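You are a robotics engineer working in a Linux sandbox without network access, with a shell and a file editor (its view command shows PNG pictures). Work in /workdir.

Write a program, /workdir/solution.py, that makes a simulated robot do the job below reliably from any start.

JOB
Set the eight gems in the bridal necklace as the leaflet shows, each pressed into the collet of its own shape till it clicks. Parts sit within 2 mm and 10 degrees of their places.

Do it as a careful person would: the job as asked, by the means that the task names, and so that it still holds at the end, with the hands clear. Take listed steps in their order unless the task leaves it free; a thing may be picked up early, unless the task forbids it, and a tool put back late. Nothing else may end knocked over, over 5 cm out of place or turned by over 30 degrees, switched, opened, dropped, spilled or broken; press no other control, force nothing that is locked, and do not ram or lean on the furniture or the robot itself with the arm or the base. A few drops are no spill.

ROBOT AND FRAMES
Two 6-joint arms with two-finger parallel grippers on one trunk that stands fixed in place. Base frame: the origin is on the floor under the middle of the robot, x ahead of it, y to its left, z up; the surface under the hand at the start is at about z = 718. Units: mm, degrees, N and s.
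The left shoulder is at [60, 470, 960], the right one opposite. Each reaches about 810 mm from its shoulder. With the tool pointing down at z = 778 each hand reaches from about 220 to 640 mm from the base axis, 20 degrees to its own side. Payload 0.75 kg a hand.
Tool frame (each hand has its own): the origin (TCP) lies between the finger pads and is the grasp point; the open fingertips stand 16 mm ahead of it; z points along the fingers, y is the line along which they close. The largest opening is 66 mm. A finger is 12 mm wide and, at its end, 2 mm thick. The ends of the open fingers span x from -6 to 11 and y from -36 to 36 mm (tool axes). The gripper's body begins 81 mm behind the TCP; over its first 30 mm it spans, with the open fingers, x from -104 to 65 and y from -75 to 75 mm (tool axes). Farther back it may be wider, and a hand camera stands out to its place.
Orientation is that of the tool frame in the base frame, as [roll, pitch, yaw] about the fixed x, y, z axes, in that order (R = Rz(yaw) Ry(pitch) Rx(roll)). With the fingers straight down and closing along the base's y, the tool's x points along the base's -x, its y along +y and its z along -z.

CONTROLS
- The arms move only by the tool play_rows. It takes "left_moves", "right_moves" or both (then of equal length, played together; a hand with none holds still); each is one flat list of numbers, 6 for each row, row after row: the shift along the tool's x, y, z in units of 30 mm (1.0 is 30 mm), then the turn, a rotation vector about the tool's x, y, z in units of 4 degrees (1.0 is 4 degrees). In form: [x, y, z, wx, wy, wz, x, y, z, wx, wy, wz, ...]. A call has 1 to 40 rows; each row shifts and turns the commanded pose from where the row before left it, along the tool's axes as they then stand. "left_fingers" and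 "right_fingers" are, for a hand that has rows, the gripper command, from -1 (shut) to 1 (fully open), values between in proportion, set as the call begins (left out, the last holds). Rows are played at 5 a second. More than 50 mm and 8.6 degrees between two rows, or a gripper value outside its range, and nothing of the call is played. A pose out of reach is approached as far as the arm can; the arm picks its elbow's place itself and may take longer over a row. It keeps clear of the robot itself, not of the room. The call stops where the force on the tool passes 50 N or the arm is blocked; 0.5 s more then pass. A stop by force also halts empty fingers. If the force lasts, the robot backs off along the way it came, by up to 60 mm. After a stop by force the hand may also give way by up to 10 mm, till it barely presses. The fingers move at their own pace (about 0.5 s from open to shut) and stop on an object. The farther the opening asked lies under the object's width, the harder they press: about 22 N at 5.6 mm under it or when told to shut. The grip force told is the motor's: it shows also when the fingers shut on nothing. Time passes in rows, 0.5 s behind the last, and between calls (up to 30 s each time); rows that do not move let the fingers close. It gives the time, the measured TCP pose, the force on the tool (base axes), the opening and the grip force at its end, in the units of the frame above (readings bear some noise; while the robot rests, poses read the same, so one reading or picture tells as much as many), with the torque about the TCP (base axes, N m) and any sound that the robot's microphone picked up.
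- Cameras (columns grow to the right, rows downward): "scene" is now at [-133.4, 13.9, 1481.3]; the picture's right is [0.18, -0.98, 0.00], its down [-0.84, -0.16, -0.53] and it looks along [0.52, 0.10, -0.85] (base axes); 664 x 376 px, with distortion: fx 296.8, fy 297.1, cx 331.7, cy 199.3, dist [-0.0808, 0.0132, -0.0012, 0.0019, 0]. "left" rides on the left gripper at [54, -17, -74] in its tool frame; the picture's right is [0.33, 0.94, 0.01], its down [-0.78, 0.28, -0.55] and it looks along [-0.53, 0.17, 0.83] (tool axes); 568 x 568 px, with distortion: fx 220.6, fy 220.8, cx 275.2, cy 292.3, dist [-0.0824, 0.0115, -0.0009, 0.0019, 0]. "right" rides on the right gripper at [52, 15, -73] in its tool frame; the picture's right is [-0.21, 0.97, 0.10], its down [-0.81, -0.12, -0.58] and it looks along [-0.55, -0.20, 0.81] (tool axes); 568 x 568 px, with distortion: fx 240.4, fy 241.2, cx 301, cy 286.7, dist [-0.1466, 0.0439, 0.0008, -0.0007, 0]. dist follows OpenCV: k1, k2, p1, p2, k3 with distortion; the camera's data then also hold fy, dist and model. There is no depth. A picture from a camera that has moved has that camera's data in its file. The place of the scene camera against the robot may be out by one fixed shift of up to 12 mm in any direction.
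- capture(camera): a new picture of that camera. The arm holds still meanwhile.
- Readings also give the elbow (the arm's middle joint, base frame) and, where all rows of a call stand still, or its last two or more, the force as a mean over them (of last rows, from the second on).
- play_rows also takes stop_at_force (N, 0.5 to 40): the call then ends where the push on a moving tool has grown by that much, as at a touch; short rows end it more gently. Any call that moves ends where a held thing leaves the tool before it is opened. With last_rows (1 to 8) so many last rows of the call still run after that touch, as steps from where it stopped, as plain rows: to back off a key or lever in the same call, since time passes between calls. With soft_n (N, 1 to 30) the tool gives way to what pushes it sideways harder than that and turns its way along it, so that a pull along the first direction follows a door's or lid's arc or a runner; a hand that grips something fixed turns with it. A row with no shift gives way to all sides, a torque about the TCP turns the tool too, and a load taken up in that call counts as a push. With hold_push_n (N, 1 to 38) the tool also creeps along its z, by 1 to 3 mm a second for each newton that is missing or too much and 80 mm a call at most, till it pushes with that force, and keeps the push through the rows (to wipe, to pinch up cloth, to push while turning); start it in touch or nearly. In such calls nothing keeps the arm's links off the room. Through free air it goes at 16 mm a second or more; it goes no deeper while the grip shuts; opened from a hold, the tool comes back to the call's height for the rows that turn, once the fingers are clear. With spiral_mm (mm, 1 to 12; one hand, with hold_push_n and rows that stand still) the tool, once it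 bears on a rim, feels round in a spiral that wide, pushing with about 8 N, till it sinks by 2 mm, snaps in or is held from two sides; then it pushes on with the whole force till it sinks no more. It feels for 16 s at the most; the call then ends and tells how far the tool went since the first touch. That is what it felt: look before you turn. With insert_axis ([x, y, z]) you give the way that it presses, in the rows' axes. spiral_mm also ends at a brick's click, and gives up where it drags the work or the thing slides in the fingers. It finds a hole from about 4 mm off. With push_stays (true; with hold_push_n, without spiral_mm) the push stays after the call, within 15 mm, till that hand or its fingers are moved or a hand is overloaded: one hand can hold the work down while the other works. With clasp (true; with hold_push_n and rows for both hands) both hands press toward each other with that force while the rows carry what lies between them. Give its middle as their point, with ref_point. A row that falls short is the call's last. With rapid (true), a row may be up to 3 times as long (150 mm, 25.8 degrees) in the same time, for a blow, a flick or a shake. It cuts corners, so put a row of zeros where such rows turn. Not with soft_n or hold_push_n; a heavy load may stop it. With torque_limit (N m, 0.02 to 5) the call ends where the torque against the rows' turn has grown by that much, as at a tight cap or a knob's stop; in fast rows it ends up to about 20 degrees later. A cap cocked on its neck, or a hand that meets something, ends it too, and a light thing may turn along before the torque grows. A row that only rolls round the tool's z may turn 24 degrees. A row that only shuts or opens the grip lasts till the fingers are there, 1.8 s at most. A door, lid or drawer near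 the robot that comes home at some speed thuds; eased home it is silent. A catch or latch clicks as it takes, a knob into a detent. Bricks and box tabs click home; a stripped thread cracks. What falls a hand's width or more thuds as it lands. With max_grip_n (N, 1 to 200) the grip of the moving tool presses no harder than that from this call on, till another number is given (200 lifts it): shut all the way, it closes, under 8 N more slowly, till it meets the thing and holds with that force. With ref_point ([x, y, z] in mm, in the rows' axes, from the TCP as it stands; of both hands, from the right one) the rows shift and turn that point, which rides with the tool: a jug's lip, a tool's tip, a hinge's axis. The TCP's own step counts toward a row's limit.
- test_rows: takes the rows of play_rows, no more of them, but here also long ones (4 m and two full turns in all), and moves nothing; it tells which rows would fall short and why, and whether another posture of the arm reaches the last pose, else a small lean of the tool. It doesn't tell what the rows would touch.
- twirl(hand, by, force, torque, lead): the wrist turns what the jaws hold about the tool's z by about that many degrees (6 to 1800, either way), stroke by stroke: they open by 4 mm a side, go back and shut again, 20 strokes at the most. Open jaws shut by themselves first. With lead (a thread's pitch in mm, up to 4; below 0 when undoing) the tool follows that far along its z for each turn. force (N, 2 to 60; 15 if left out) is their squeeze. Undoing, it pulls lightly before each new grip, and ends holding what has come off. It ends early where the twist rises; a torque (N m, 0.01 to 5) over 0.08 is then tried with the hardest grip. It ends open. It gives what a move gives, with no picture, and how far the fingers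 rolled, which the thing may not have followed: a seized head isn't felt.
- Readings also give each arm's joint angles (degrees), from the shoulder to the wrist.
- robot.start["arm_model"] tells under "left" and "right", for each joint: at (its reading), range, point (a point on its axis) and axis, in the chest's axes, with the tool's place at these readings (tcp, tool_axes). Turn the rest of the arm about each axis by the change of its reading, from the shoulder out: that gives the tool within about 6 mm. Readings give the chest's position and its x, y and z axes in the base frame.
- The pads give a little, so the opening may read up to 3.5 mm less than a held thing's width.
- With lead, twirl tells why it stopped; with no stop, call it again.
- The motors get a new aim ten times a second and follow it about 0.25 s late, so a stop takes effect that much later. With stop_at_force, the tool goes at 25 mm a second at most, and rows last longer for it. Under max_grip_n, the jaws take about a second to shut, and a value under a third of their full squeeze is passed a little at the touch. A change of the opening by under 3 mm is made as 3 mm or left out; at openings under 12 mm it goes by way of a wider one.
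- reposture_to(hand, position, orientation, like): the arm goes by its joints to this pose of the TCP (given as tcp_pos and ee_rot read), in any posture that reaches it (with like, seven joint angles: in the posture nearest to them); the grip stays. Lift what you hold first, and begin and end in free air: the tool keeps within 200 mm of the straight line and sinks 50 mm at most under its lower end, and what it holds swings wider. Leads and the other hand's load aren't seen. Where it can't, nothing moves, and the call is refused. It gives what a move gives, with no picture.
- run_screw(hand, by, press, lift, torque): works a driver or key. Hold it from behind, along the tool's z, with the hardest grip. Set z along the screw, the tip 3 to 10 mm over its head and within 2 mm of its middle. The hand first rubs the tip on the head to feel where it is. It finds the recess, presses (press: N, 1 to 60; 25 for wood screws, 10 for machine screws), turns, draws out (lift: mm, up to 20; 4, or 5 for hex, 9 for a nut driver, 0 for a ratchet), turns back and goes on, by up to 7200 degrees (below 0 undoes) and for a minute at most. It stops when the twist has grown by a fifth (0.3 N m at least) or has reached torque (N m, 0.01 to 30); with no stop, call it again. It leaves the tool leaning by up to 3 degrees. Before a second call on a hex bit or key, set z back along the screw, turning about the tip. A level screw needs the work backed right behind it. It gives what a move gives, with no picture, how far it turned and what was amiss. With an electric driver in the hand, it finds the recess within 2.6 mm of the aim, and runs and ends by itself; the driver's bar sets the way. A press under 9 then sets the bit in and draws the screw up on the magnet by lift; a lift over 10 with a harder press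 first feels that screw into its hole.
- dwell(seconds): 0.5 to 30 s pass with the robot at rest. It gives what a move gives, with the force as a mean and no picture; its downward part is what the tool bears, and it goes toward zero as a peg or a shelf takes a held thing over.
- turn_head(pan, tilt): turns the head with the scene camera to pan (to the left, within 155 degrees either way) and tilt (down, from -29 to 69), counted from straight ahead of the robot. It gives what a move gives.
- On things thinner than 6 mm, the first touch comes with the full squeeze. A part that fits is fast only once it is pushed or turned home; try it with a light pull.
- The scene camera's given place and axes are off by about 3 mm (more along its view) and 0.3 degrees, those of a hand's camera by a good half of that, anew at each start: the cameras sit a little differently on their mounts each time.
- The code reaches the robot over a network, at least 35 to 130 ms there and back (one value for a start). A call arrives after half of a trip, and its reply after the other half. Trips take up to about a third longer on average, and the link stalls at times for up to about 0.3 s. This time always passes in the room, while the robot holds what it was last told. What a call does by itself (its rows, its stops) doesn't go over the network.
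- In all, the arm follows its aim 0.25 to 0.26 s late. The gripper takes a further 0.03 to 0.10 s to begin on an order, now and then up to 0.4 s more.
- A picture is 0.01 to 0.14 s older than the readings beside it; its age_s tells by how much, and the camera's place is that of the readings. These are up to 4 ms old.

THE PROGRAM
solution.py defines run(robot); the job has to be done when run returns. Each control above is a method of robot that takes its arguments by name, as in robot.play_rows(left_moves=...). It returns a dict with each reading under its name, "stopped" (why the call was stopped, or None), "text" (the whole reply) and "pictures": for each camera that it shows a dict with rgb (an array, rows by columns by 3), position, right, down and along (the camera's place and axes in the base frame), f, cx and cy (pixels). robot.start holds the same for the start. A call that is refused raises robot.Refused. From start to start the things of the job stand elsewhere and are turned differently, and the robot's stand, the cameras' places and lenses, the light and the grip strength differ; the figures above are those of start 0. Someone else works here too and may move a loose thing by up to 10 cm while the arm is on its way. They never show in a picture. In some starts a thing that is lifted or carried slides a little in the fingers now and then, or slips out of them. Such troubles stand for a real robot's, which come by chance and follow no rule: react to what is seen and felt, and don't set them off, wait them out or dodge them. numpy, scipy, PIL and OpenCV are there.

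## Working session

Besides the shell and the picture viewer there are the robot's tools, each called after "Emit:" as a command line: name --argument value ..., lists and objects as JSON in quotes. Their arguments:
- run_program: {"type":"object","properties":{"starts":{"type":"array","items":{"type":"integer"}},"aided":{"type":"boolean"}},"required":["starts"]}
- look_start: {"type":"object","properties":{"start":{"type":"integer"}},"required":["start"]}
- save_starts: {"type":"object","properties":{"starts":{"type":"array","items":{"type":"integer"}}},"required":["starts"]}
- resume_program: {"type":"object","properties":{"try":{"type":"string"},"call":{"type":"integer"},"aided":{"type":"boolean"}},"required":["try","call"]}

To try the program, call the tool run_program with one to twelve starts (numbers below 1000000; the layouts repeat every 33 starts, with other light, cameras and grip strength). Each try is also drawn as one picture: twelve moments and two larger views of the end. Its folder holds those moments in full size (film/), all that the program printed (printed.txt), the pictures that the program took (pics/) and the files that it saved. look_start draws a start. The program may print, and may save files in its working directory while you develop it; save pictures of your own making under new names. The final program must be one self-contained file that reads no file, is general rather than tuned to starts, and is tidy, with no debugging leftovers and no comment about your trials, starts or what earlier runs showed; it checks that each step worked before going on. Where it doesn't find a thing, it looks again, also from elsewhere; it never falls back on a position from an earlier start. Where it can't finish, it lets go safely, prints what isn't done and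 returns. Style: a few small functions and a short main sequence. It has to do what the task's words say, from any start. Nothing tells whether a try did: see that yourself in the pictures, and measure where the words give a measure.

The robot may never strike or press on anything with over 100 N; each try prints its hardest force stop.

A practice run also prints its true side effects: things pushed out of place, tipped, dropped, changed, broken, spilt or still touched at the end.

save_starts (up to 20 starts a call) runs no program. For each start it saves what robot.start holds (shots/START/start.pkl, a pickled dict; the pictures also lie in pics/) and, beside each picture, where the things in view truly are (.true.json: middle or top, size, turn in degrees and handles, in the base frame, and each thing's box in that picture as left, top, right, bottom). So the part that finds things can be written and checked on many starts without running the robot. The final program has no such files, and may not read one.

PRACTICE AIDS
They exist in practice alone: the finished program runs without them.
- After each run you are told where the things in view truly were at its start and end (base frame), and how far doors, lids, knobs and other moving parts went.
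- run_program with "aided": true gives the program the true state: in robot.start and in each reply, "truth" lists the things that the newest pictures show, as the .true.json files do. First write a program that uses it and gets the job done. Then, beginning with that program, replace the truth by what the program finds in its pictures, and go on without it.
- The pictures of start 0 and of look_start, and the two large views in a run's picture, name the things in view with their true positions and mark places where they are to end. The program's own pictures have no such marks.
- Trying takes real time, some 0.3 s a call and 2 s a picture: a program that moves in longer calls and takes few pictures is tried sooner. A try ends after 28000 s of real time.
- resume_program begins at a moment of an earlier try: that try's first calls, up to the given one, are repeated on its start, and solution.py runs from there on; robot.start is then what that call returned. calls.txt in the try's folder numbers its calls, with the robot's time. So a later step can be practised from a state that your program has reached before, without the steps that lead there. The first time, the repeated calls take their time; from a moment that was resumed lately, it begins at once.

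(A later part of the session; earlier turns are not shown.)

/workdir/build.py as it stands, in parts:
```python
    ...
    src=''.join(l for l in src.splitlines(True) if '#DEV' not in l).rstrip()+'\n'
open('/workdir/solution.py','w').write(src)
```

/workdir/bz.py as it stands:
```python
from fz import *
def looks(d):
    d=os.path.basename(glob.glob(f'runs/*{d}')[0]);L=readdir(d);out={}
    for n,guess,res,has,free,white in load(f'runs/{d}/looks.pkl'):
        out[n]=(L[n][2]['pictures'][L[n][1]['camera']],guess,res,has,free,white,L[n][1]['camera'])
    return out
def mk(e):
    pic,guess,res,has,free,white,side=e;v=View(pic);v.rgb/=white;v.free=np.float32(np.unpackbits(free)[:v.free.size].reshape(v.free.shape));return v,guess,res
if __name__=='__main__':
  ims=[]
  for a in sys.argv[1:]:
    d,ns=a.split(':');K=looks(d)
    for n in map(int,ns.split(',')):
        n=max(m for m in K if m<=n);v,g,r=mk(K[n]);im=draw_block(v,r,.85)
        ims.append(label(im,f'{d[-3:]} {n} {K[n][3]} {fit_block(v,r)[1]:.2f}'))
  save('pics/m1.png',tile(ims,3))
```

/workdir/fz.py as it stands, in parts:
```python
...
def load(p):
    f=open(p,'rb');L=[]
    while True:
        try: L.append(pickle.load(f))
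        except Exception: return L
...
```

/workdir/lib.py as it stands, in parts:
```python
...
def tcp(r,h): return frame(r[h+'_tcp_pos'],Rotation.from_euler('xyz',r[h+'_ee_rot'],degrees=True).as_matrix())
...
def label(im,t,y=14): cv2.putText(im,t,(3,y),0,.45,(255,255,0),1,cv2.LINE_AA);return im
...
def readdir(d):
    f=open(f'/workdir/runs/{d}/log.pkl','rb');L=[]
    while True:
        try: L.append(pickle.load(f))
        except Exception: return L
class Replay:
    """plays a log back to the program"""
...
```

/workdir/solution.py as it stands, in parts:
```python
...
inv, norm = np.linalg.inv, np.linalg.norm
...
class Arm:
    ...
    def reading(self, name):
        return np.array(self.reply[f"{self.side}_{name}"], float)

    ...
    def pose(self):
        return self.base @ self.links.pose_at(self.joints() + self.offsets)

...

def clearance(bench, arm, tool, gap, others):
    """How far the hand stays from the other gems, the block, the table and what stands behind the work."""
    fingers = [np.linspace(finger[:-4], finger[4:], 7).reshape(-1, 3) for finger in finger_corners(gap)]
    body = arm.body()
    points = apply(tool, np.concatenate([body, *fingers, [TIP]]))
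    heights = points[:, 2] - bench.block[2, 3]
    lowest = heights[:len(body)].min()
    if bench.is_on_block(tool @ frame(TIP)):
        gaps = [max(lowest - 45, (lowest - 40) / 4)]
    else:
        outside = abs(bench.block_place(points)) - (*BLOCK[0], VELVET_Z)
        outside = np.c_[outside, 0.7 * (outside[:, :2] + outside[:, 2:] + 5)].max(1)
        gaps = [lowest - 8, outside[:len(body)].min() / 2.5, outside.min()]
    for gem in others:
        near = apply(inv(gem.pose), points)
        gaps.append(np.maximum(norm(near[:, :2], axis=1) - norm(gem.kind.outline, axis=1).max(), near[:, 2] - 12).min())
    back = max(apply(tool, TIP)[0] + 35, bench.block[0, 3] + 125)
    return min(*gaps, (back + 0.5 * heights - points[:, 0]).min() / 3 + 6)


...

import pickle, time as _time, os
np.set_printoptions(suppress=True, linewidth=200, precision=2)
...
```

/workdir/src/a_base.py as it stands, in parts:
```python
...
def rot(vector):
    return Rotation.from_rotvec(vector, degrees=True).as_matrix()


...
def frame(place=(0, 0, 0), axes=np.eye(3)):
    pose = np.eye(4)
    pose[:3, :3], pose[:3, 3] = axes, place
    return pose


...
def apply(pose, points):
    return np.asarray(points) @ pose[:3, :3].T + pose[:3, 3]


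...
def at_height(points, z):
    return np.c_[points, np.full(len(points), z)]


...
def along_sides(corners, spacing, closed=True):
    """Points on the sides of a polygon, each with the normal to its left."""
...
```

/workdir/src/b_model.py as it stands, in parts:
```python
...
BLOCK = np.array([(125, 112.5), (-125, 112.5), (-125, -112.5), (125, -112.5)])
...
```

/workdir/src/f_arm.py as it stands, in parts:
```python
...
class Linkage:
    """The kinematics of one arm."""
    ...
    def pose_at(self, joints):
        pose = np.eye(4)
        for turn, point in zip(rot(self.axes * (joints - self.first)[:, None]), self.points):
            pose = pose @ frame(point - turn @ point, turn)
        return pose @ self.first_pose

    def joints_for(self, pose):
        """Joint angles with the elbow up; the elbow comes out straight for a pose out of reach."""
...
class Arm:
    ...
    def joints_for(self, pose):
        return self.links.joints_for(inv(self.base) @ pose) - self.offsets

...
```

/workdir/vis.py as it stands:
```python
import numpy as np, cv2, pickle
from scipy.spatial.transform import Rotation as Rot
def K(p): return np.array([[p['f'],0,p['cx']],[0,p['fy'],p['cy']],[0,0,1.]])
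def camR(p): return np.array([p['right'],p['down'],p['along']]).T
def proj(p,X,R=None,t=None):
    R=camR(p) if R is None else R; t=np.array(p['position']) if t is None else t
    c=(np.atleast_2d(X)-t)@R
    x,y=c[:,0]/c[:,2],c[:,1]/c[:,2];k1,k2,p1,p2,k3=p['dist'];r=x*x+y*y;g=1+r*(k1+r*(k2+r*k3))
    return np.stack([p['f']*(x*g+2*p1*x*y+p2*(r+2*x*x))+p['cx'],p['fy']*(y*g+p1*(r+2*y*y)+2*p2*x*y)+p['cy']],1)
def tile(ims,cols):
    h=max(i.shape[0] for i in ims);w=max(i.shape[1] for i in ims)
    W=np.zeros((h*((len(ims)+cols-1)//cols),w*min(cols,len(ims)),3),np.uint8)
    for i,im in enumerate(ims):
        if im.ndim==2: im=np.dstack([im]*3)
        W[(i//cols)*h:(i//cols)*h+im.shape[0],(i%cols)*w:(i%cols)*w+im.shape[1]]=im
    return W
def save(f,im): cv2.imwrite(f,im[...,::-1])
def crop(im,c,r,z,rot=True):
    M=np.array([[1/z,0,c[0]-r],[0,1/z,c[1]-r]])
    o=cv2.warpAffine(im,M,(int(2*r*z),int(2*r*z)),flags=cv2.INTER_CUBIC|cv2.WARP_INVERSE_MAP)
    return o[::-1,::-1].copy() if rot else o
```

View /workdir/runs/020_start142/film.png

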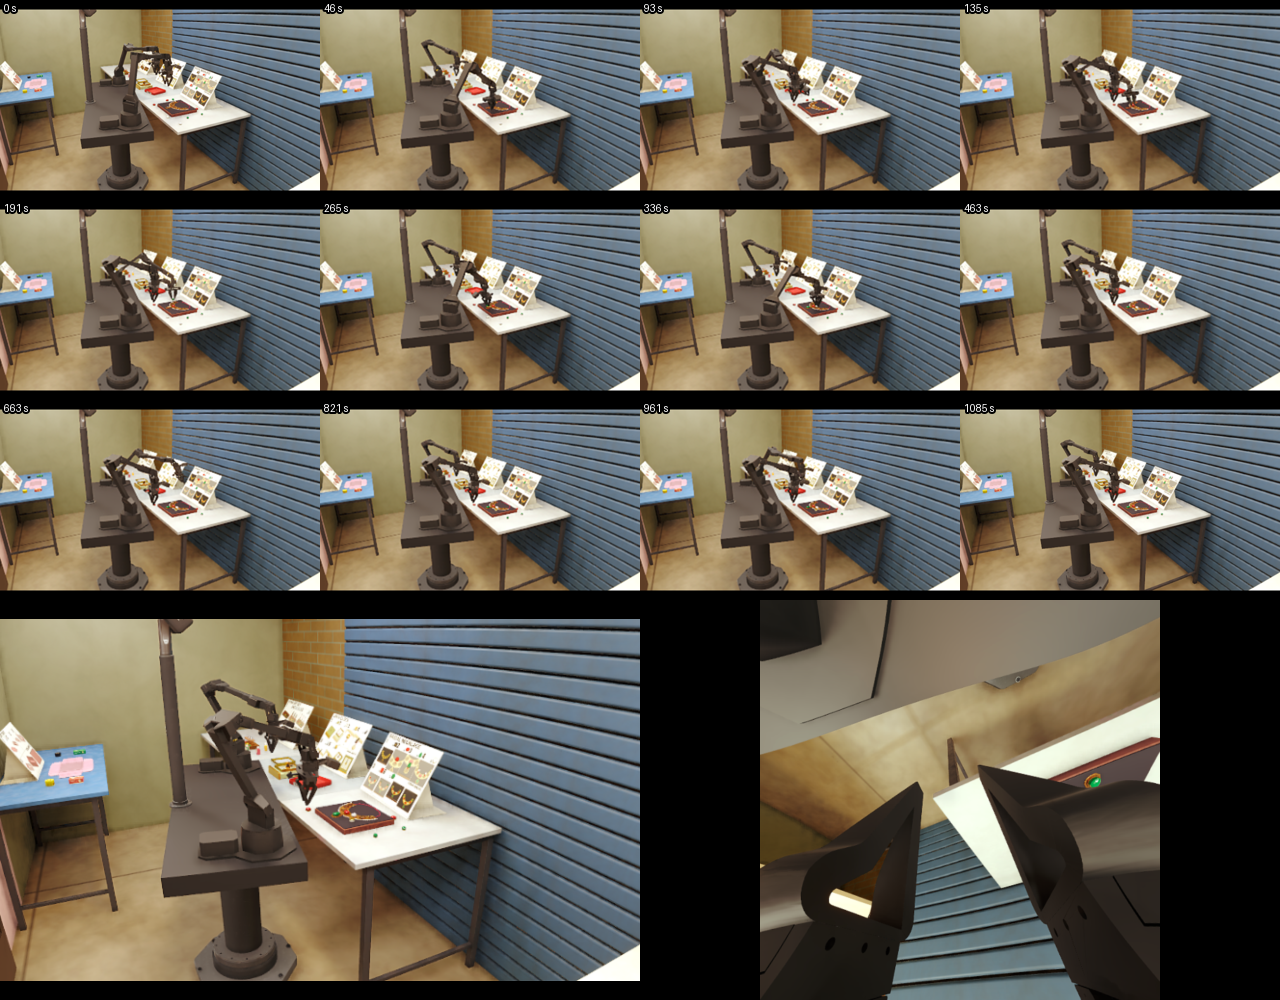

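```bash
cd /workdir && cat lib.py | head -60; cat cu.py; cat t33.py; sed -n '/TROUBLE 209/,/TROUBLE 211/p' runs/020_start142/o.txt | cut -c1-200; grep -B12 "TROUBLE 209" runs/020_start142/o.txt | cut -c1-150; ls runs/020_start142 | head -20; ls runs/020_start142/pics | sed -n '60,80p' | tr '\n' ' '
```

```text
import glob,pickle,json,time,os,sys
for _f in sorted(glob.glob('/workdir/src/*.py')): exec(compile(open(_f).read(),_f,'exec'))
from vis import tile,save,crop
np.set_printoptions(suppress=True,linewidth=200,precision=2)
def tcp(r,h): return frame(r[h+'_tcp_pos'],Rotation.from_euler('xyz',r[h+'_ee_rot'],degrees=True).as_matrix())
def mkview(pic,r,h):
    v=View(pic);v.tool=inv(v.read)@tcp(r,h)
    for f in finger_corners(r[h+'_finger_gap']): v.hide(v.tool,f,5)
    return v
def draw_gem(v,kind,P,r=42,z=4.5,rgb=None):
    c=v.pixels(P,np.array([[0,0,6.]]))[0];im=crop(np.clip(v.rgb if rgb is None else rgb,0,255).astype(np.uint8),c,r,z,False)
    for p in (outline_of(v,P,gem_corners(kind),36)[1]-c+r)*z: cv2.circle(im,tuple((p*16).round().astype(int)),14,(0,0,255),-1,cv2.LINE_AA,4)
    return im[::-1,::-1].copy()
def label(im,t,y=14): cv2.putText(im,t,(3,y),0,.45,(255,255,0),1,cv2.LINE_AA);return im
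def readlog(run):
    f=open(glob.glob(f'/workdir/runs/{run:03d}_*/log.pkl')[0],'rb');L=[]
    while True:
        try: L.append(pickle.load(f))
        except EOFError: return L
def readdir(d):
    f=open(f'/workdir/runs/{d}/log.pkl','rb');L=[]
    while True:
        try: L.append(pickle.load(f))
        except Exception: return L
class Replay:
    """plays a log back to the program"""
    class Refused(Exception): pass
    def __init__(s,d):
        s.L=readdir(d);s.start=s.last=s.L[0][2];s.n=0
    def __getattr__(s,name):
        def call(**kw):
            s.n+=1;n,k,r=s.L[s.n];assert n==name,(s.n,n,name);s.last=r;return r
        return call
def survey_views(d):
    """bench and localised views of a logged survey"""
    def skip(bench,arm,*a):
        r=arm.robot
        while r.L[r.n+1][0]!='capture': r.n+=1
        arm.reply=r.L[r.n][2]
    g=find_block.__globals__;old=g['overlook'];g['overlook']=skip
    R=Replay(d);b=Bench(R);find_block(b);g['overlook']=old;V=[];R.n=0
    while True:
        nx=[k['camera'] for n,k,r in R.L[R.n+1:] if n=='capture']
        if not nx or len(V)==12: break
        arm=b.arms[nx[0]=='right'];skip(b,arm);V.append(b.look(arm))
    T=list({(t['name'],tuple(t['centre'])):t for n,k,r in R.L[:R.n+1] for t in r.get('truth',[]) if 'gem' in t['name']}.values())
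    return b,V,T
def joint_log(d,side):
    """n, commanded joints, read joints, joint torques (Nm), force"""
    L=readdir(d);K=Linkage(L[0][2],side);P=K.pose_at(K.first);out=[]
    for i,(n,k,r) in enumerate(L):
        if n!='play_rows' or side+'_moves' not in k: continue
        for row in np.reshape(k[side+'_moves'],(-1,6)): P=P@frame(row[:3]*30,rot(row[3:]*4))
        q=K.joints_for(tcp(r,side));T=K.pose_at(q)
        J=np.array([np.r_[np.degrees(K.pose_at(q+s)[:3,3]-T[:3,3])/1000,rotvec(K.pose_at(q+s)@inv(T))]/.01 for s in .01*np.eye(6)])
        out.append((i,K.joints_for(P),q,-J@np.r_[r[side+'_force'],r[side+'_wrist_torque']],np.array(r[side+'_force'])))
        if r['stopped']: break
    return out
def view_at(L,i):
    h=L[i][1]['camera'];last=[r for _,_,r in L[:i] if 'left_force' in r][-1];v=mkview(L[i][2]['pictures'][h],last,h);v.last=last;v.h=h;v.n=i;return v
from lib import *
# cu.py RUN n1 n2 ... : fixed crops at the fingertips
L=readdir(os.path.basename(glob.glob(f'runs/*{sys.argv[1]}')[0]));ims=[];N=[]
for a in sys.argv[2:]: N+=range(int(a.split('-')[0]),int(a.split('-')[-1])+1)
for i,(n,k,r) in enumerate(L):
    if 'time' in r: last=r
    if n=='capture' and i in N:
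        h=k['camera'];v=mkview(r['pictures'][h],last,h);R=v.focal[0]*.2;c=v.pixels(v.tool,np.array([[3.6,0,15.]]))[0]
        im=crop(r['pictures'][h]['rgb'],c,R,110/R).astype(float);im=255*np.clip(im/np.percentile(im,97),0,1)**.75
        ims.append(label(im.astype(np.uint8),f"{i} g{last[h+'_finger_gap']}"))
save('pics/m1.png',tile(ims[:28],7))
from bz import *
K=looks('019_start100');ims=[];B=flat(479,130,719,-79);G=scaled(inv(B)@flat(521,-19,719),1/1.02)
for n,e in K.items():
    if not 291<n<345: continue
    v,g,P=mk(e);Q=P@G
    if v.shows(Q,np.zeros((1,3)))[0]:
        sc,va=gem_likeness(v,Q,'white',12,False);c=v.pixels(Q,np.zeros((1,3)))[0]
        ims.append(label(crop(np.clip(v.rgb,0,255).astype(np.uint8),c,50,2.5),f'{n} {e[3]} {sc.max():.2f} {c.round()}'))
save('pics/m1.png',tile(ims,6))
TROUBLE 209 the right arm stopped: stopped in row 9 (right hand): the held thing left the tool; the commanded pose is now the measured one
  plan round 10.6 right 0 10 30 (92, -62, 26, 0)
    look 211 right pearls 0.80 ag 1.00 True [-0.3 -1.1  0.1] [-0.1 -0.   0. ]
    found 211 0.27 0.36 [ -7.06 -10.66   0.01] 2.4
TROUBLE 211 the round gem is not where it was
    look 195 right pearls 0.50 ag 0.52 False [0. 0. 0.] [ 0. -0.  0.]
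    found 195 1.00 0.76 [-0.2   0.33 -0.78] -1.3
    look 197 right pearls 0.00 ag 0.00 False [0. 0. 0.] [ 0. -0. -0.]
    found 197 0.61 0.59 [-0.76  0.55 -4.18] -0.0
      settle [ 0.39 -0.58  0.02]
    touch 2.2 [-5.  -4.7  8.6]
    found 201 0.78 0.71 [ 0.96 -0.16 -0.01] -2.0
      settle [ 1.08  1.13 -0.58]
      settle [-0.71  0.66  1.1 ]
      settle [0.25 0.34 0.11]
    grip -0.7 26.3
    held 206 0.74 [-0.44 -0.28] 0.1 [ 1.51  0.26 20.76]
TROUBLE 209 the right arm stopped: stopped in row 9 (right hand): the held thing left the tool; the commanded pose is now the measured one
calls.txt
film
film.png
fits.pkl
log.pkl
looks.pkl
o.txt
pics
printed.txt
shots.pkl
solution.py
113_left.png 123_left.json 123_left.png 127_left.json 127_left.png 134_left.json 134_left.png 143_left.json 143_left.png 149_right.json 149_right.png 151_right.json 151_right.png 160_right.json 160_right.png 162_right.json 162_right.png 165_right.json 165_right.png 171_right.json 171_right.png 
```

```bash
cd /workdir && export OMP_NUM_THREADS=1 && cat vis.py && cat > pv.py <<'E'
from lib import *
# pv.py RUN n n-m ... : whole pictures
L=readdir(os.path.basename(glob.glob(f'runs/*{sys.argv[1]}')[0]));ims=[];N=[]
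for a in sys.argv[2:]: N+=range(int(a.split('-')[0]),int(a.split('-')[-1])+1)
for i,(n,k,r) in enumerate(L):
    if n=='capture' and i in N:
        im=np.array(r['pictures'][k['camera']]['rgb'])[::-1,::-1].copy();ims.append(label(im,str(i)))
s=1 if len(ims)<=2 else .75 if len(ims)<=6 else .55
save('pics/m1.png',tile([cv2.resize(i,None,fx=s,fy=s,interpolation=cv2.INTER_AREA) for i in ims],2 if len(ims)<=2 else 3 if len(ims)<=6 else 4))
E
python pv.py 020_start142 206 211 222-230; sed -n '207,212p' runs/020_start142/calls.txt | cut -c1-200
```

```text
import numpy as np, cv2, pickle
from scipy.spatial.transform import Rotation as Rot
def K(p): return np.array([[p['f'],0,p['cx']],[0,p['fy'],p['cy']],[0,0,1.]])
def camR(p): return np.array([p['right'],p['down'],p['along']]).T
def proj(p,X,R=None,t=None):
    R=camR(p) if R is None else R; t=np.array(p['position']) if t is None else t
    c=(np.atleast_2d(X)-t)@R
    x,y=c[:,0]/c[:,2],c[:,1]/c[:,2];k1,k2,p1,p2,k3=p['dist'];r=x*x+y*y;g=1+r*(k1+r*(k2+r*k3))
    return np.stack([p['f']*(x*g+2*p1*x*y+p2*(r+2*x*x))+p['cx'],p['fy']*(y*g+p1*(r+2*y*y)+2*p2*x*y)+p['cy']],1)
def tile(ims,cols):
    h=max(i.shape[0] for i in ims);w=max(i.shape[1] for i in ims)
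    W=np.zeros((h*((len(ims)+cols-1)//cols),w*min(cols,len(ims)),3),np.uint8)
    for i,im in enumerate(ims):
        if im.ndim==2: im=np.dstack([im]*3)
        W[(i//cols)*h:(i//cols)*h+im.shape[0],(i%cols)*w:(i%cols)*w+im.shape[1]]=im
    return W
def save(f,im): cv2.imwrite(f,im[...,::-1])
def crop(im,c,r,z,rot=True):
    M=np.array([[1/z,0,c[0]-r],[0,1/z,c[1]-r]])
    o=cv2.warpAffine(im,M,(int(2*r*z),int(2*r*z)),flags=cv2.INTER_CUBIC|cv2.WARP_INVERSE_MAP)
    return o[::-1,::-1].copy() if rot else o
207 388.7 s play_rows
208 390.1 s play_rows
209 391.4 s play_rows
210 394.9 s play_rows
211 395.0 s capture
212 402.7 s play_rows
```

View /workdir/pics/m1.png

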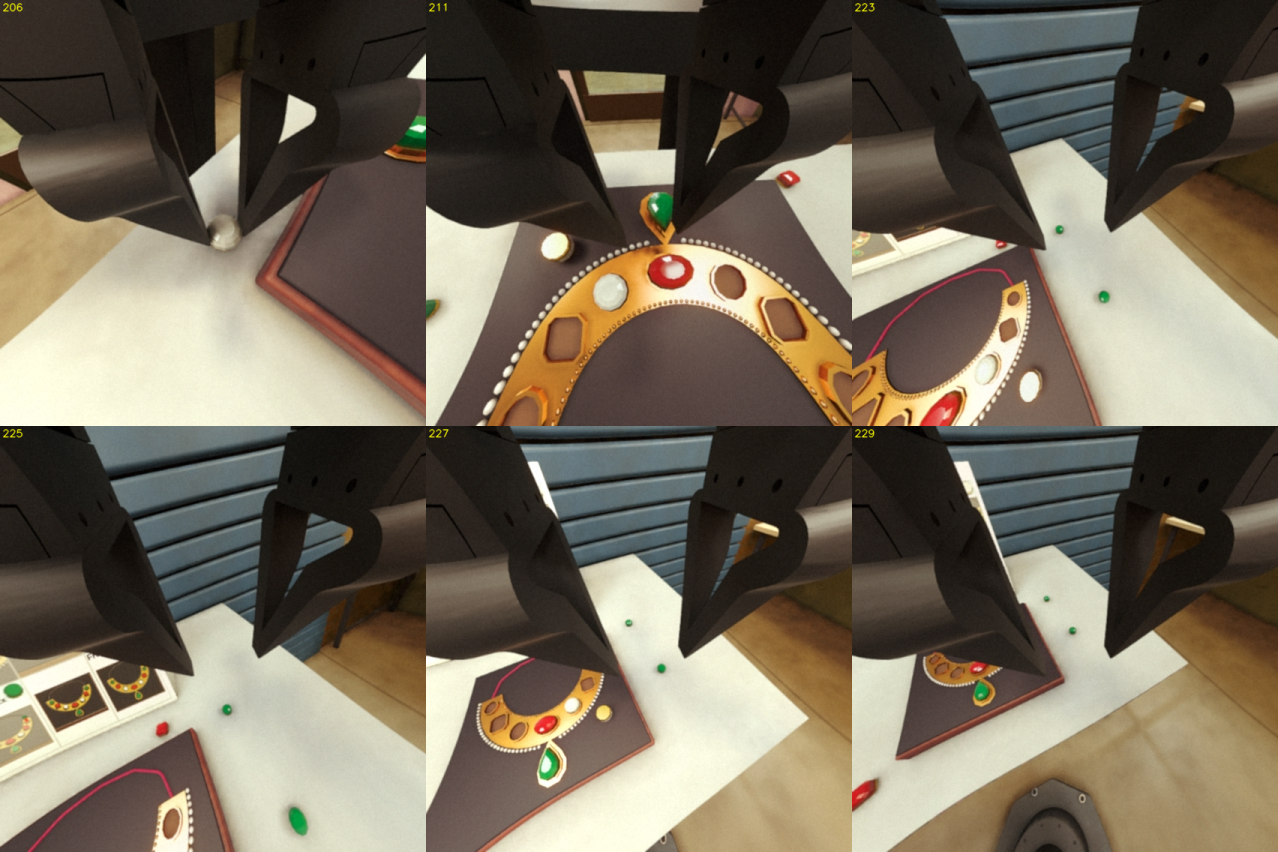

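```bash
cd /workdir && export OMP_NUM_THREADS=1 && for s in 135 136 149 158; do echo "== $s"; awk '/plan square/{p=1} /plan small/{p=0} p' runs/020_start$s/o.txt | grep -E "plan|found|touch|grip|held|down|top|SET|TROUBLE" | tr -s ' ' | sed -E 's/ 27.6 //;s/ False//;s/\(.*//;s/square//' | cut -c1-60 | head -42 | tr '\n' ';'; echo; done
```

```text
== 135
 plan  1.4 right 0 -7 0 ; found 219 0.92 0.94 [-1.99 1.09 0.16] 0.7; found 221 0.98 0.84 [-0.07 -0.27 0.33] 0.3; touch 0.6 [-13.7 -4.2 15.4]; found 226 1.00 0.84 [-0.16 -0.14 0.01] -0.5; grip -1.0 32.9; held 231 1.00 [-0.18 0.33] 0.6 [ 4.26 -0.42 20.29]; down 240 sq r[0.3 0.1 4. ] 0; down 246 sq r[0.2 0.2 4. ] 0; down 255 sq r[1.6 0.1 4. ] 0; down 261 sq r[-1. 0. 4.] 0; down 271 sq r 26 [ 0.3 -0.6 2.8] 0;TROUBLE 273 the  gem does not go into its collet; plan  1.2 right 0 0 270 ; found 276 0.87 0.95 [-0.28 -0.17 0.01] -1.2; found 278 0.92 0.95 [ 0.2 -0.08 0.02] 1.3; grip -1.0 33.0; held 282 1.00 [-0.69 -0.1 ] -0.1 [ 3.38 -0.38 21.19]; down 289 sq r[0.5 0.2 1.7] 0; top 0.4;SET  301 530.7; plan  5.7 left 0 10 0 ; found 304 1.00 0.97 [-1.09 0.73 0.25] -0.6; found 306 0.89 0.97 [-0.12 -0.01 0.21] -0.9; touch 0.5 [-7.8 5.8 10.6]; found 310 0.84 0.97 [-0.21 -0.41 -0. ] 0.3; grip -1.0 33.6; held 313 1.00 [ 0.77 -0.07] 0.4 [ 2.37 0.42 20.61]; down 324 sq l 26 [-1. 0.7 0.5] 0; plan  1.6 right 0 10 0 ; found 329 0.98 0.93 [-0.11 0.43 0.01] 0.5; found 331 0.95 0.95 [ 0.1 -0.17 0.01] -0.7; grip -1.0 32.4; held 334 0.90 [-0.91 -0.19] -1.0 [ 1.06 -0.49 20.89]; down 343 sq r[ 0.6 -0.1 1.4] 0; top 0.3;SET  352 627.6;
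== 136
 plan  1.6 left 0 10 270 ; found 187 1.00 0.75 [ 0.02 -1.77 -0.03] 0.7; found 189 0.94 0.87 [-0.29 0.04 -0.18] -0.3; touch -4.3 [-10.1 5.3 8.9]; found 193 1.00 0.90 [ 2.05 -1.17 -0.08] -0.1; grip -18.6 18.1;TROUBLE 198 the  gem was not between the fingers; plan  2.3 right 0 20 270 ; found 201 1.00 0.92 [-0.15 -0.92 0.22] -0.2; found 203 0.98 0.91 [ 0.11 0.49 -0.27] -0.2; touch 1.1 [-7.9 -5.1 8.8]; found 208 0.80 0.91 [ 0.2 0.14 -0.03] 0.4; grip -0.7 22.0; held 216 0.91 [0.71 0.85] -0.8 [ 1.67 -0.69 19.82]; down 232 sq r[-0.3 -0.8 4.3] 0; down 243 sq r[-1.3 -3.7 8.2] 0; down 249 sq r[ 1.1 -0.5 5.9] 0; down 260 sq r[-2.8 -4.7 8. ] 1; down 274 sq r 26 [-1.7 -0.3 4.1] 0;TROUBLE 276 the  gem does not go into its collet; plan  2.4 right 0 20 270 ; found 279 1.00 0.67 [0.31 0.23 0.03] 0.7; found 281 1.00 0.79 [ 0.08 -0.01 0.04] -0.2; grip -0.7 22.2; held 288 0.97 [-2.01 0.23] 0.2 [ 0.38 -0.36 20.1 ]; down 296 sq r[-0.2 -0.3 3.9] 0; down 308 sq r[-0.1 -0.5 4. ] 0; down 321 sq r[-1.9 -1. 6.1] 0; down 332 sq r[-1.5 -0.4 3.8] 0; down 342 sq r 26 [-1.5 0.2 2.4] 0;TROUBLE 344 the  gem does not go into its collet; plan  2.6 right 0 20 90 ; found 347 1.00 0.91 [0.25 0.07 0.03] -0.5; found 349 1.00 0.92 [-0. 0.04 0.04] -0.2; grip -0.7 22.1; held 352 0.91 [-1.01 -0.04] -0.1 [ 1.05 -0.36 20.11]; down 364 sq r[-0. -0.4 1.5] 0; top 0.3;SET  372 622.6; plan  1.4 left 0 10 0 ; found 393 0.98 0.91 [ 0.6 -2.86 0.09] 3.3; found 395 0.96 0.91 [ 0.4 -0.53 -0.63] 1.1;
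== 149
 plan  3.7 right 0 20 180 ; found 219 1.00 0.95 [-0.6 -0.88 0.51] -1.8; found 221 1.00 0.95 [ 0.02 -0.05 0.54] -0.6; touch 0.3 [-8.7 -7.2 11. ]; found 225 1.00 0.96 [0.29 0.37 0.02] 0.3; grip -0.9 26.6; held 228 1.00 [-1.03 -0.06] 0.6 [ 1.01 -0.39 21.02]; down 237 sq r[-0.6 -0.2 2. ] 0; top 0.6;SET  247 440.7; plan  12.3 left 45 38 90 ; found 250 0.94 0.95 [-4.09 1.69 -0.16] -3.5; found 252 0.98 0.81 [ 0.24 -0.53 0.64] 2.7; touch -1.0 [-2.5 4.5 22. ]; found 255 0.74 0.92 [ 0.12 0.09 -0. ] 1.4; grip -0.8 26.4; held 258 0.97 [-0.44 -0.75] -0.0 [-1.87 0.26 19.41]; down 266 sq l[-0.4 -0.3 2.6] 0; down 274 sq l[-0.4 -0.3 2.6] 0; down 280 sq l[ 0.7 -0.4 2.6] 0; down 288 sq l[-2.1 -0.4 2.6] 0; down 296 sq l 26 [-1. -2.3 1.1] 0;TROUBLE 298 the  gem does not go into its collet; plan  4.5 left 0 -7 270 ; found 300 0.97 0.92 [-0.05 0.27 0.02] -1.1; found 302 0.95 0.91 [-0.14 -0. 0.03] 0.3; grip -0.9 25.6; held 310 0.97 [0.64 0.01] -0.3 [ 5.23 0.17 21.05]; down 318 sq l[ 0.6 -0.1 1.6] 0; top 0.2;SET  328 566.7;
== 158
 plan  5.5 left 0 34 0 ; found 252 1.00 0.67 [-6.3 -4.82 0.02] 0.4; found 254 1.00 0.85 [ 0.09 -0.09 0.74] 0.5; touch -6.5 [-8.5 8.6 13.9]; found 257 1.00 0.90 [-0.29 0.42 -0.1 ] -0.3; grip -19.9 26.6;TROUBLE 264 the  gem was not between the fingers; plan  1.4 right 0 -7 90 ; found 267 0.95 0.94 [-4.16 -6.06 -0.09] 0.8; found 269 0.95 0.93 [-0.27 -0.21 -0.33] -0.3; touch 1.5 [-6. -5. 13.7]; found 273 0.89 0.90 [-0.32 -0.32 -0.01] -0.9; grip -0.9 32.6; held 276 0.97 [ 0.46 -0.28] 0.9 [ 3.77 -0.39 20.56]; down 283 sq r[ 0.2 -0.3 4.6] 0; down 294 sq r[ 0.1 -0.4 4.6] 0; down 301 sq r[ 1.7 -0.3 4.6] 0; down 309 sq r[-1.4 -0.3 4.6] 0; down 316 sq r 26 [ 0.4 -0.7 2.8] 0;TROUBLE 318 the  gem does not go into its collet; plan  2.5 right 0 10 0 ; found 320 0.98 0.90 [-0.29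 0.78 0.02] -1.0; found 322 0.92 0.88 [ 0.19 -0.16 0.02] 0.3; grip -1.0 32.9; held 327 1.00 [0.24 0.13] -0.3 [ 1.85 -0.33 21.25]; down 339 sq r[ 0. -0.3 1.7] 0; top 0.1;SET  355 594.5; plan  7.8 left 0 28 180 ; found 376 1.00 0.83 [7.16 5.88 0.35] 0.6; found 378 1.00 0.60 [-0.88 0.07 0.69] -0.2; touch 1.8 [-17.5 9.7 8.4]; found 382 1.00 0.64 [0.3 0.19 0.05] 0.1; grip -1.0 33.3; held 385 1.00 [ 0.18 -0.09] 0.0 [-1.36 0.39 20.51]; down 395 sq l[-0.6 0.4 1.7] 0; top 0.0;SET  406 678.9;
```

```bash
cd /workdir && export OMP_NUM_THREADS=1 && cat > jl.py <<'E'
from lib import *
# jl.py RUN side a b : command minus reading per call
d=os.path.basename(glob.glob(f'runs/*{sys.argv[1]}')[0]);side=sys.argv[2];L=readdir(d);K=Linkage(L[0][2],side);P=K.pose_at(K.first)
for i,(n,k,r) in enumerate(L):
    if n!='play_rows' or side+'_moves' not in k: continue
    for row in np.reshape(k[side+'_moves'],(-1,6)): P=P@frame(row[:3]*30,rot(row[3:]*4))
    q=K.joints_for(tcp(r,side))
    if int(sys.argv[3])<=i<=int(sys.argv[4]): print(' '.join(f"{i} {len(k[side+'_moves'])//6} {np.array(r[side+'_tcp_pos'])} {(tcp(r,side)[:3,3]-P[:3,3]).round(1)} dq{(q-K.joints_for(P)).round(1)} F{np.array(r[side+'_force']).round()} g{r[side+'_finger_gap']}".replace('[ ','[').split()), q.round() if i==int(sys.argv[3]) else '')
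    if r['stopped']: P=K.pose_at(q)
E
python jl.py 020_start136 left 186 195; python jl.py 020_start158 left 251 259;  python jl.py 020_start146 left 83 89;  grep -m12 -A9 "plan drop" runs/020_start146/o.txt | head -9 | cut -c1-100; python pv.py 020_start146 84 86
```

```text
186 11 [566.9 180.8 795.4] [-1.9 -2.5 -0.8] dq[0.2 -0.1 0.3 0.5 -0.3 -0.2] F[-14. 7. 2.] g28.9 [ 28.  51.  60.   4.  59. 143.]
188 3 [572.2 177.2 759.8] [0.5 -0.7 -0.6] dq[-0.1 0.4 -0.7 0.6 0.6 -0.6] F[-6. 3. 3.] g28.9 
190 8 [568.7 177. 755. ] [0.5 -1.6 1. ] dq[0.1 0.2 -0.6 -0.1 0.5 0.4] F[-13. 7. 4.] g28.9 
191 8 [569.3 178.9 752.4] [0.8 -0.9 -0.6] dq[0.1 0.5 -1. -0.3 0.7 0.5] F[-10. 5. 3.] g28.9 
192 5 [573. 178.2 743.7] [4.4 -1.7 6.8] dq[-0. -0.1 -1.1 -0.1 0.6 0.4] F[-10. 5. 9.] g28.9 
194 8 [571.5 176.5 749.4] [1. -2.2 1.1] dq[0.1 0.4 -1. 0.1 0.7 0.3] F[-9. 6. 4.] g28.9 
195 8 [572.4 177.5 747.7] [2. -2. 0.2] dq[0.1 0.8 -1.7 0. 1.1 0.6] F[-13. 8. 3.] g28.9 
251 29 [499.3 163.7 784.1] [2.5 -3. 4.5] dq[-0.2 -0.1 -1.1 1.2 0.5 -0.6] F[-3. 3. 3.] g30.1 [ 47.  46.  80. -43.  55. -74.]
253 3 [499.4 169.6 751.7] [3.1 -7.5 7.4] dq[0.1 -0.4 -1.1 1. 0. -0.6] F[2. -3. 3.] g30.1 
255 8 [500. 169.5 743.7] [1.1 -1.8 2.9] dq[-0.1 -0.3 -0.5 1. 0.1 -0.7] F[-6. 6. 6.] g30.1 
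256 4 [504.1 168.8 738.1] [5.4 -2.4 12.7] dq[-0.3 -1.3 -0.4 0.4 0.3 0.2] F[-8. 9. 14.] g29.3 
258 8 [498.8 169.9 740.6] [0.3 -2. 2.4] dq[-0. -0.1 -0.7 1.2 0.5 -0.9] F[-7. 8. 5.] g30.1 
259 8 [499.3 170.4 740.4] [0.4 -1.7 1.8] dq[-0.1 -0.2 -0.3 0.8 -0.1 -0.5] F[-7. 8. 4.] g30.1 
84 3 [590.6 47.9 749.8] [-0.5 0.6 0.8] dq[-0. -0.1 -0.2 -0.2 0.6 0.8] F[-14. 9. 5.] g33.1 
86 8 [594.3 49.6 746.7] [0.9 -0.9 4.1] dq[-0.1 0. -0.8 0.1 0.9 0.6] F[-3. 2. 3.] g33.1 
87 8 [593.1 49.9 742.5] [0.5 -1.5 1.8] dq[0.1 0.1 -0.5 0.1 0.2 0.5] F[-15. 9. 4.] g33.1 
88 4 [597.1 49.5 738.3] [4.4 -2.1 12.8] dq[-0.1 -0.9 -0.3 0.3 0.1 0.7] F[-1. 1. 6.] g32.8 
89 4 [589.6 52.9 784.5] [-4.4 -2.6 -17.4] dq[0.4 2.3 -1.8 -0.7 1.1 1.2] F[18. -12. -6.] g33.1 
  plan drop 12.9 left 0 34 0 (0, -75.85, 27.6, 0)
    look 83 left pearls 0.56 ag 0.89 True [-3.3  2.5 -0.4] [-0.  -0.  -0.1]
    found 83 1.00 0.95 [-1.75 -1.86  0.  ] -1.1
    look 85 left pearls 0.13 ag 0.00 False [0. 0. 0.] [-0.  0. -0.]
    found 85 1.00 0.94 [0.02 0.37 0.56] -0.5
      settle [ 1.35 -1.48  3.25]
      settle [ 0.15 -1.2  -0.95]
    touch -8.0 [-1.1  0.8  6.3]
TROUBLE 88 the fingers did not come down beside the gemTraceback (most recent call last):
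  File "/workdir/pv.py", line 9, in <module>
    save('pics/m1.png',tile([cv2.resize(i,None,fx=s,fy=s,interpolation=cv2.INTER_AREA) for i in ims],2 if len(ims)<=2 else 3 if len(ims)<=6 else 4))
                       ~~~~^^^^^^^^^^^^^^^^^^^^^^^^^^^^^^^^^^^^^^^^^^^^^^^^^^^^^^^^^^^^^^^^^^^^^^^^^^^^^^^^^^^^^^^^^^^^^^^^^^^^^^^^^^^^^^^^^^^^^^^^
  File "/workdir/vis.py", line 11, in tile
    h=max(i.shape[0] for i in ims);w=max(i.shape[1] for i in ims)
ValueError: max() iterable argument is empty
```

View /workdir/pics/m1.png

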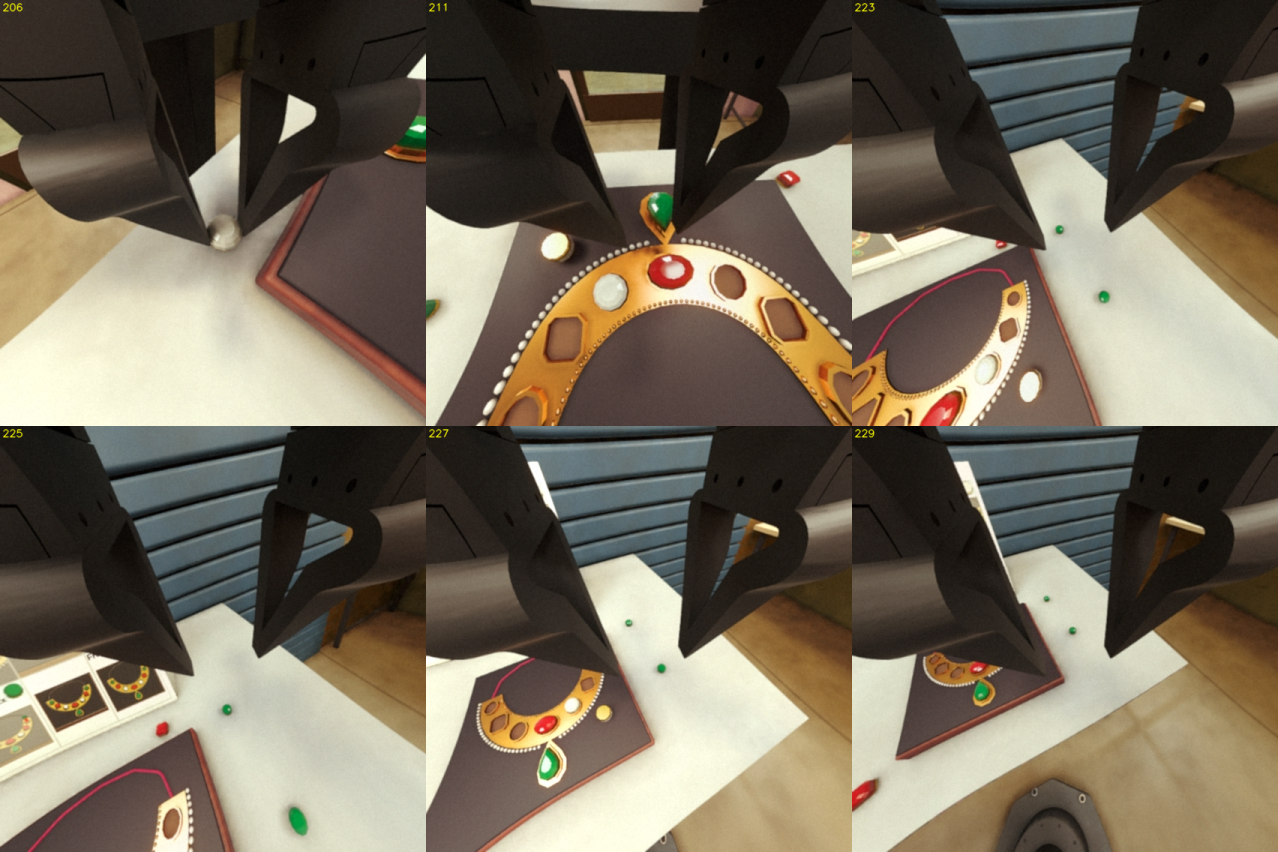

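```bash
cd /workdir && export OMP_NUM_THREADS=1 && cat > pv.py <<'E'
from lib import *
# pv.py RUN:n,n-m ... : whole pictures
ims=[]
if os.path.exists('pics/m1.png'): os.remove('pics/m1.png')
for arg in sys.argv[1:]:
    run,ns=arg.split(':');N=[];L=readdir(os.path.basename(glob.glob(f'runs/*{run}')[0]))
    for a in ns.split(','): N+=range(int(a.split('-')[0]),int(a.split('-')[-1])+1)
    for i,(n,k,r) in enumerate(L):
        if n=='capture' and i in N:
            im=np.array(r['pictures'][k['camera']]['rgb'])[::-1,::-1].copy();ims.append(label(im,f'{run} {i}'))
s=1 if len(ims)<=2 else .75 if len(ims)<=6 else .55
save('pics/m1.png',tile([cv2.resize(i,None,fx=s,fy=s,interpolation=cv2.INTER_AREA) for i in ims],2 if len(ims)<=2 else 3 if len(ims)<=6 else 4))
E
python pv.py 020_start136:189,193 020_start158:254,257 020_start146:85,92
```

```text
(no output)
```

View /workdir/pics/m1.png

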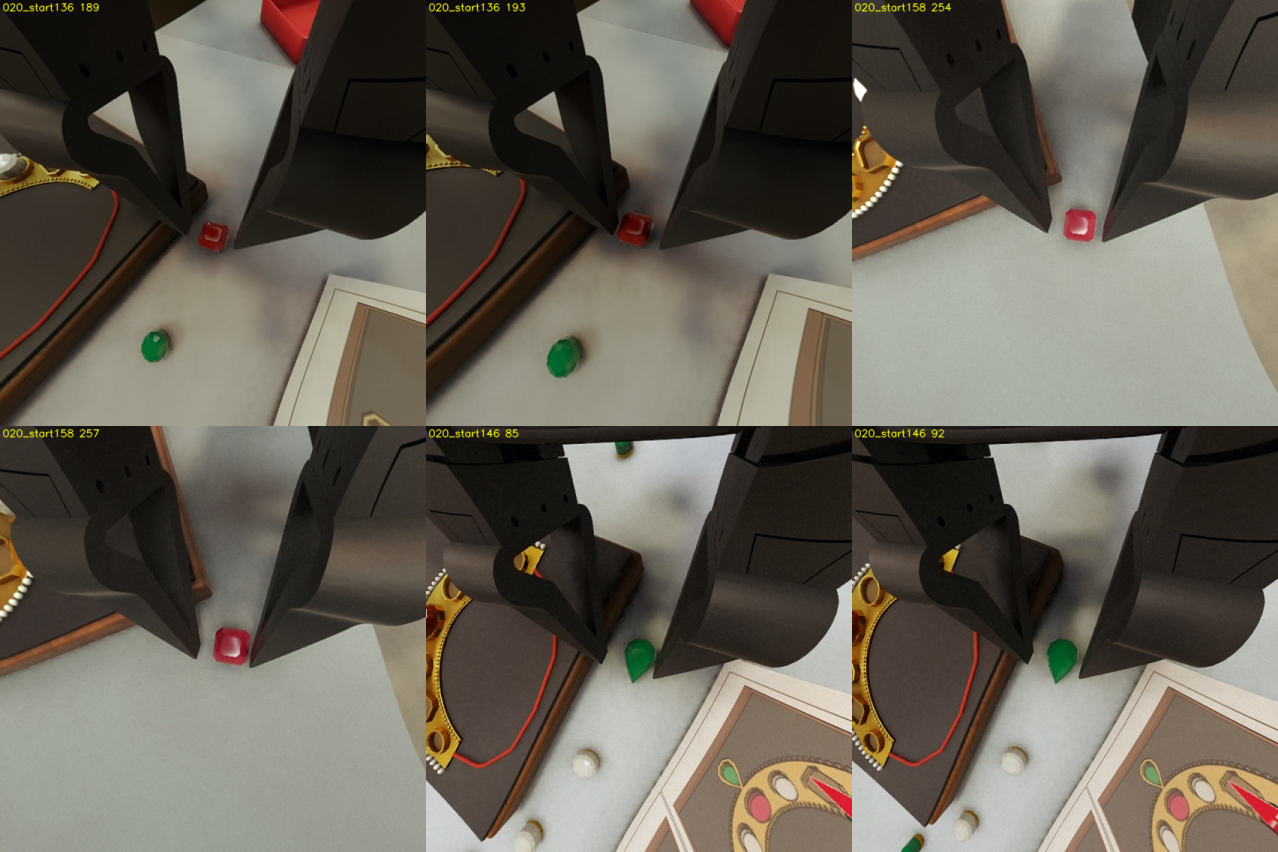

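```bash
cd /workdir && export OMP_NUM_THREADS=1 && cat > rp.py <<'E'
"""replay(run, hook): runs the run's own solution on its log; hook(args, frame locals) on each note"""
import sys,glob,pickle,os,numpy as np
from lib import Replay
class Done(BaseException): pass
def replay(run,hook,patch=None):
    d=glob.glob(f'/workdir/runs/*{run}')[0];s=open(d+'/solution.py').read();s=s[:s.index('import pickle, time as _time')]
    G={};exec(compile(s,'sol','exec'),G);R=Replay(os.path.basename(d))
    G['Logged']=lambda r:r
    G['note']=lambda *a:hook(a,sys._getframe(1).f_locals,G,R)
    if patch: patch(G)
    try: G['run'](R)
    except Done: pass
    except (AssertionError,IndexError) as e: print(run,'replay ended',R.n,repr(e)[:60])
E
cat > t36.py <<'E'
from lib import *
from rp import *
out=[]
def hook(a,l,G,R):
    if a[0]=='    touch':
        b,arm=l['bench'],l['arm'];out.append((run,R.n,a[1],inv(b.block)@arm.pose(),b.size,float(arm.reading('finger_gap')),G['clearance'](b,arm,l['gem'].pose@l['gem'].grasp,float(arm.reading('finger_gap')),[])))
    if a[0]=='TROUBLE' and 'no round' in a[2]: raise Done
for run in sys.argv[2:]: replay(run,hook)
pickle.dump(out,open(sys.argv[1],'wb'))
E
(python t36.py /tmp/ta.pkl 020_start{135,136,142,146} >/tmp/a.txt 2>&1 &) ; python t36.py /tmp/tb.pkl 020_start{149,140,158,133} >/tmp/b.txt 2>&1; sleep 20; cat /tmp/a.txt /tmp/b.txt
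```

```text
All eight gems are set.
All eight gems are set.
All eight gems are set.
All eight gems are set.
```

```bash
cd /workdir && export OMP_NUM_THREADS=1 && while pgrep -f t36.py >/dev/null; do sleep 3; done; cat > t37.py <<'E'
from lib import *
O=pickle.load(open('/tmp/ta.pkl','rb'))+pickle.load(open('/tmp/tb.pkl','rb'))
E=at_height(along_sides(BLOCK.astype(float),.5)[:,:2],22)
rows=[]
for run,n,err,T,s,gap,cl in O:
    p=apply(inv(T),E*s);y=abs(p[:,1])-gap/2;z=p[:,2]
    th=np.interp(-z,[-16,14,42,81],[.66,12.7,23,25]);x0=np.interp(-z,[-16,14,42,81],[-1.7,-5,-9,-13]);x1=np.interp(-z,[-16,14,42,81],[9,15.3,24,37])
    dx=np.maximum(x0-p[:,0],p[:,0]-x1);d=np.where(dx>0,np.hypot(dx,np.maximum(y-th,0)),y-th)+np.maximum(z-16,0);i=d.argmin()
    rows.append((d[i],run[-3:],n,err,round(cl,1),p[i,0].round(1),y[i].round(1),z[i].round(1)))
for r in sorted(rows)[:22]: print(round(r[0],1),*r[1:])
print(np.sort([r[3] for r in sorted(rows)[22:]]))
E
python t37.py
```

```text
0.1 146 127 -4.4 -3.0 17.3 14.8 -20.1
0.2 136 83 -0.1 3.1 13.1 8.5 -3.0
1.7 133 117 1.4 6.1 -4.8 11.7 -7.5
4.7 146 88 -8.0 -0.5 -6.8 13.3 -5.9
5.7 146 108 -7.4 -0.3 -7.8 15.2 -8.9
5.7 146 95 -7.8 -2.0 -8.1 14.8 -8.6
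5.8 146 152 -4.4 2.4 -7.8 16.2 -10.8
5.9 146 101 -7.2 -1.5 -8.4 15.5 -9.6
6.3 146 115 -7.7 0.0 -8.3 15.8 -9.2
6.8 136 398 0.4 8.2 -10.6 12.8 -7.9
6.9 158 256 -6.5 3.5 -11.2 12.8 -9.8
7.6 142 200 2.2 9.8 19.7 13.8 -5.5
7.9 136 192 -4.3 4.5 -7.4 15.1 -2.7
8.6 146 258 -5.2 4.3 -11.5 17.6 -12.5
9.3 133 214 2.0 12.4 -7.5 19.1 -8.2
9.9 146 360 -0.3 10.5 -15.3 -14.6 -17.0
10.6 136 483 -0.1 10.7 -10.3 21.5 -13.1
10.7 158 167 -0.8 8.9 12.8 18.2 -1.1
12.8 158 90 1.3 13.2 13.6 21.7 -4.4
16.6 158 49 -1.8 5.7 22.2 17.8 4.6
19.9 140 93 3.9 20.7 -16.3 23.1 -1.8
22.0 133 247 -2.0 11.1 -27.8 18.3 -21.1
[-8.6 -1.1 -1.  -1.  -0.6 -0.1 -0.   0.1  0.1  0.1  0.1  0.3  0.3  0.4  0.4  0.5  0.5  0.6  0.6  0.8  0.8  0.8  1.   1.   1.   1.1  1.1  1.1  1.1  1.3  1.3  1.4  1.5  1.5  1.7  1.8  1.8  2.   2.1
  2.5  2.6  2.9  2.9  3.3  4.9  5.   5.3]
```

```bash
cd /workdir && export OMP_NUM_THREADS=1 && cat > t38.py <<'E'
from lib import *
O=pickle.load(open('/tmp/ta.pkl','rb'))+pickle.load(open('/tmp/tb.pkl','rb'))
P=np.mgrid[-40:50:1.,0:50:1.,-80:16:1.].reshape(3,-1).T
def dist(T,s,gap,P):
    ds=[]
    for side in (1,-1):
        q=apply(T,(P+(0,gap/2,0))*(1,side,1))/s;o=(abs(q[:,:2])-BLOCK[0]).max(1)
        d=lambda a,b:np.hypot(np.maximum(a,0),np.maximum(b,0))+np.minimum(np.maximum(a,b),0)
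        ds+=[d(o,q[:,2]-22),d(o+4,q[:,2]-26)]
    return np.min(ds,0)
cost=0;use=[]
for o in O:
    run,n,err,T,s,gap,cl=o
    if cl>14: continue
    d=dist(T,s,gap,P);use.append(o);cost=cost+(np.minimum(d**2,25) if err<-3 else np.minimum(d,0)**2)
for i in np.argsort(cost)[[0,3,10,30,100]]: print(P[i],cost[i].round(1))
i=cost.argmin()
print([(r[-3:],n,float(e),float(dist(T,s,g,P[i:i+1])[0].round(1))) for r,n,e,T,s,g,c in use])
print([(r,n,e,c) for r,n,e,T,s,g,c in O if e<-8.2 or e>4.5])
E
python t38.py
```

```text
[-10.  17. -10.] 43.2
[-13.  15. -10.] 44.2
[-11.  16. -10.] 45.4
[ -8.  19. -10.] 46.9
[-12.  18. -12.] 51.5
[('135', 66, 1.1, 124.1), ('136', 83, -0.1, 2.8), ('136', 119, 0.4, 61.3), ('136', 158, -1.0, 28.2), ('136', 192, -4.3, 2.9), ('136', 398, 0.4, 2.2), ('136', 449, 0.1, 50.5), ('136', 483, -0.1, 4.9), ('142', 48, 1.1, 47.7), ('142', 200, 2.2, 21.5), ('146', 88, -8.0, -0.7), ('146', 95, -7.8, -0.1), ('146', 101, -7.2, -0.7), ('146', 108, -7.4, -0.5), ('146', 115, -7.7, -0.4), ('146', 127, -4.4, 11.8), ('146', 152, -4.4, -1.1), ('146', 258, -5.2, 2.0), ('146', 360, -0.3, 11.4), ('146', 471, -1.1, 42.2), ('158', 49, -1.8, 24.9), ('158', 90, 1.3, 8.1), ('158', 167, -0.8, 6.2), ('158', 256, -6.5, 0.9), ('133', 117, 1.4, -1.5), ('133', 214, 2.0, 2.1), ('133', 247, -2.0, 20.6)]
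[('020_start142', 165, np.float64(4.9), np.float64(38.77618334017582)), ('020_start140', 278, np.float64(-8.6), np.float64(23.69510129274238)), ('020_start133', 51, np.float64(5.3), np.float64(54.12262075220292)), ('020_start133', 152, np.float64(5.0), np.float64(31.112512549553912))]
```

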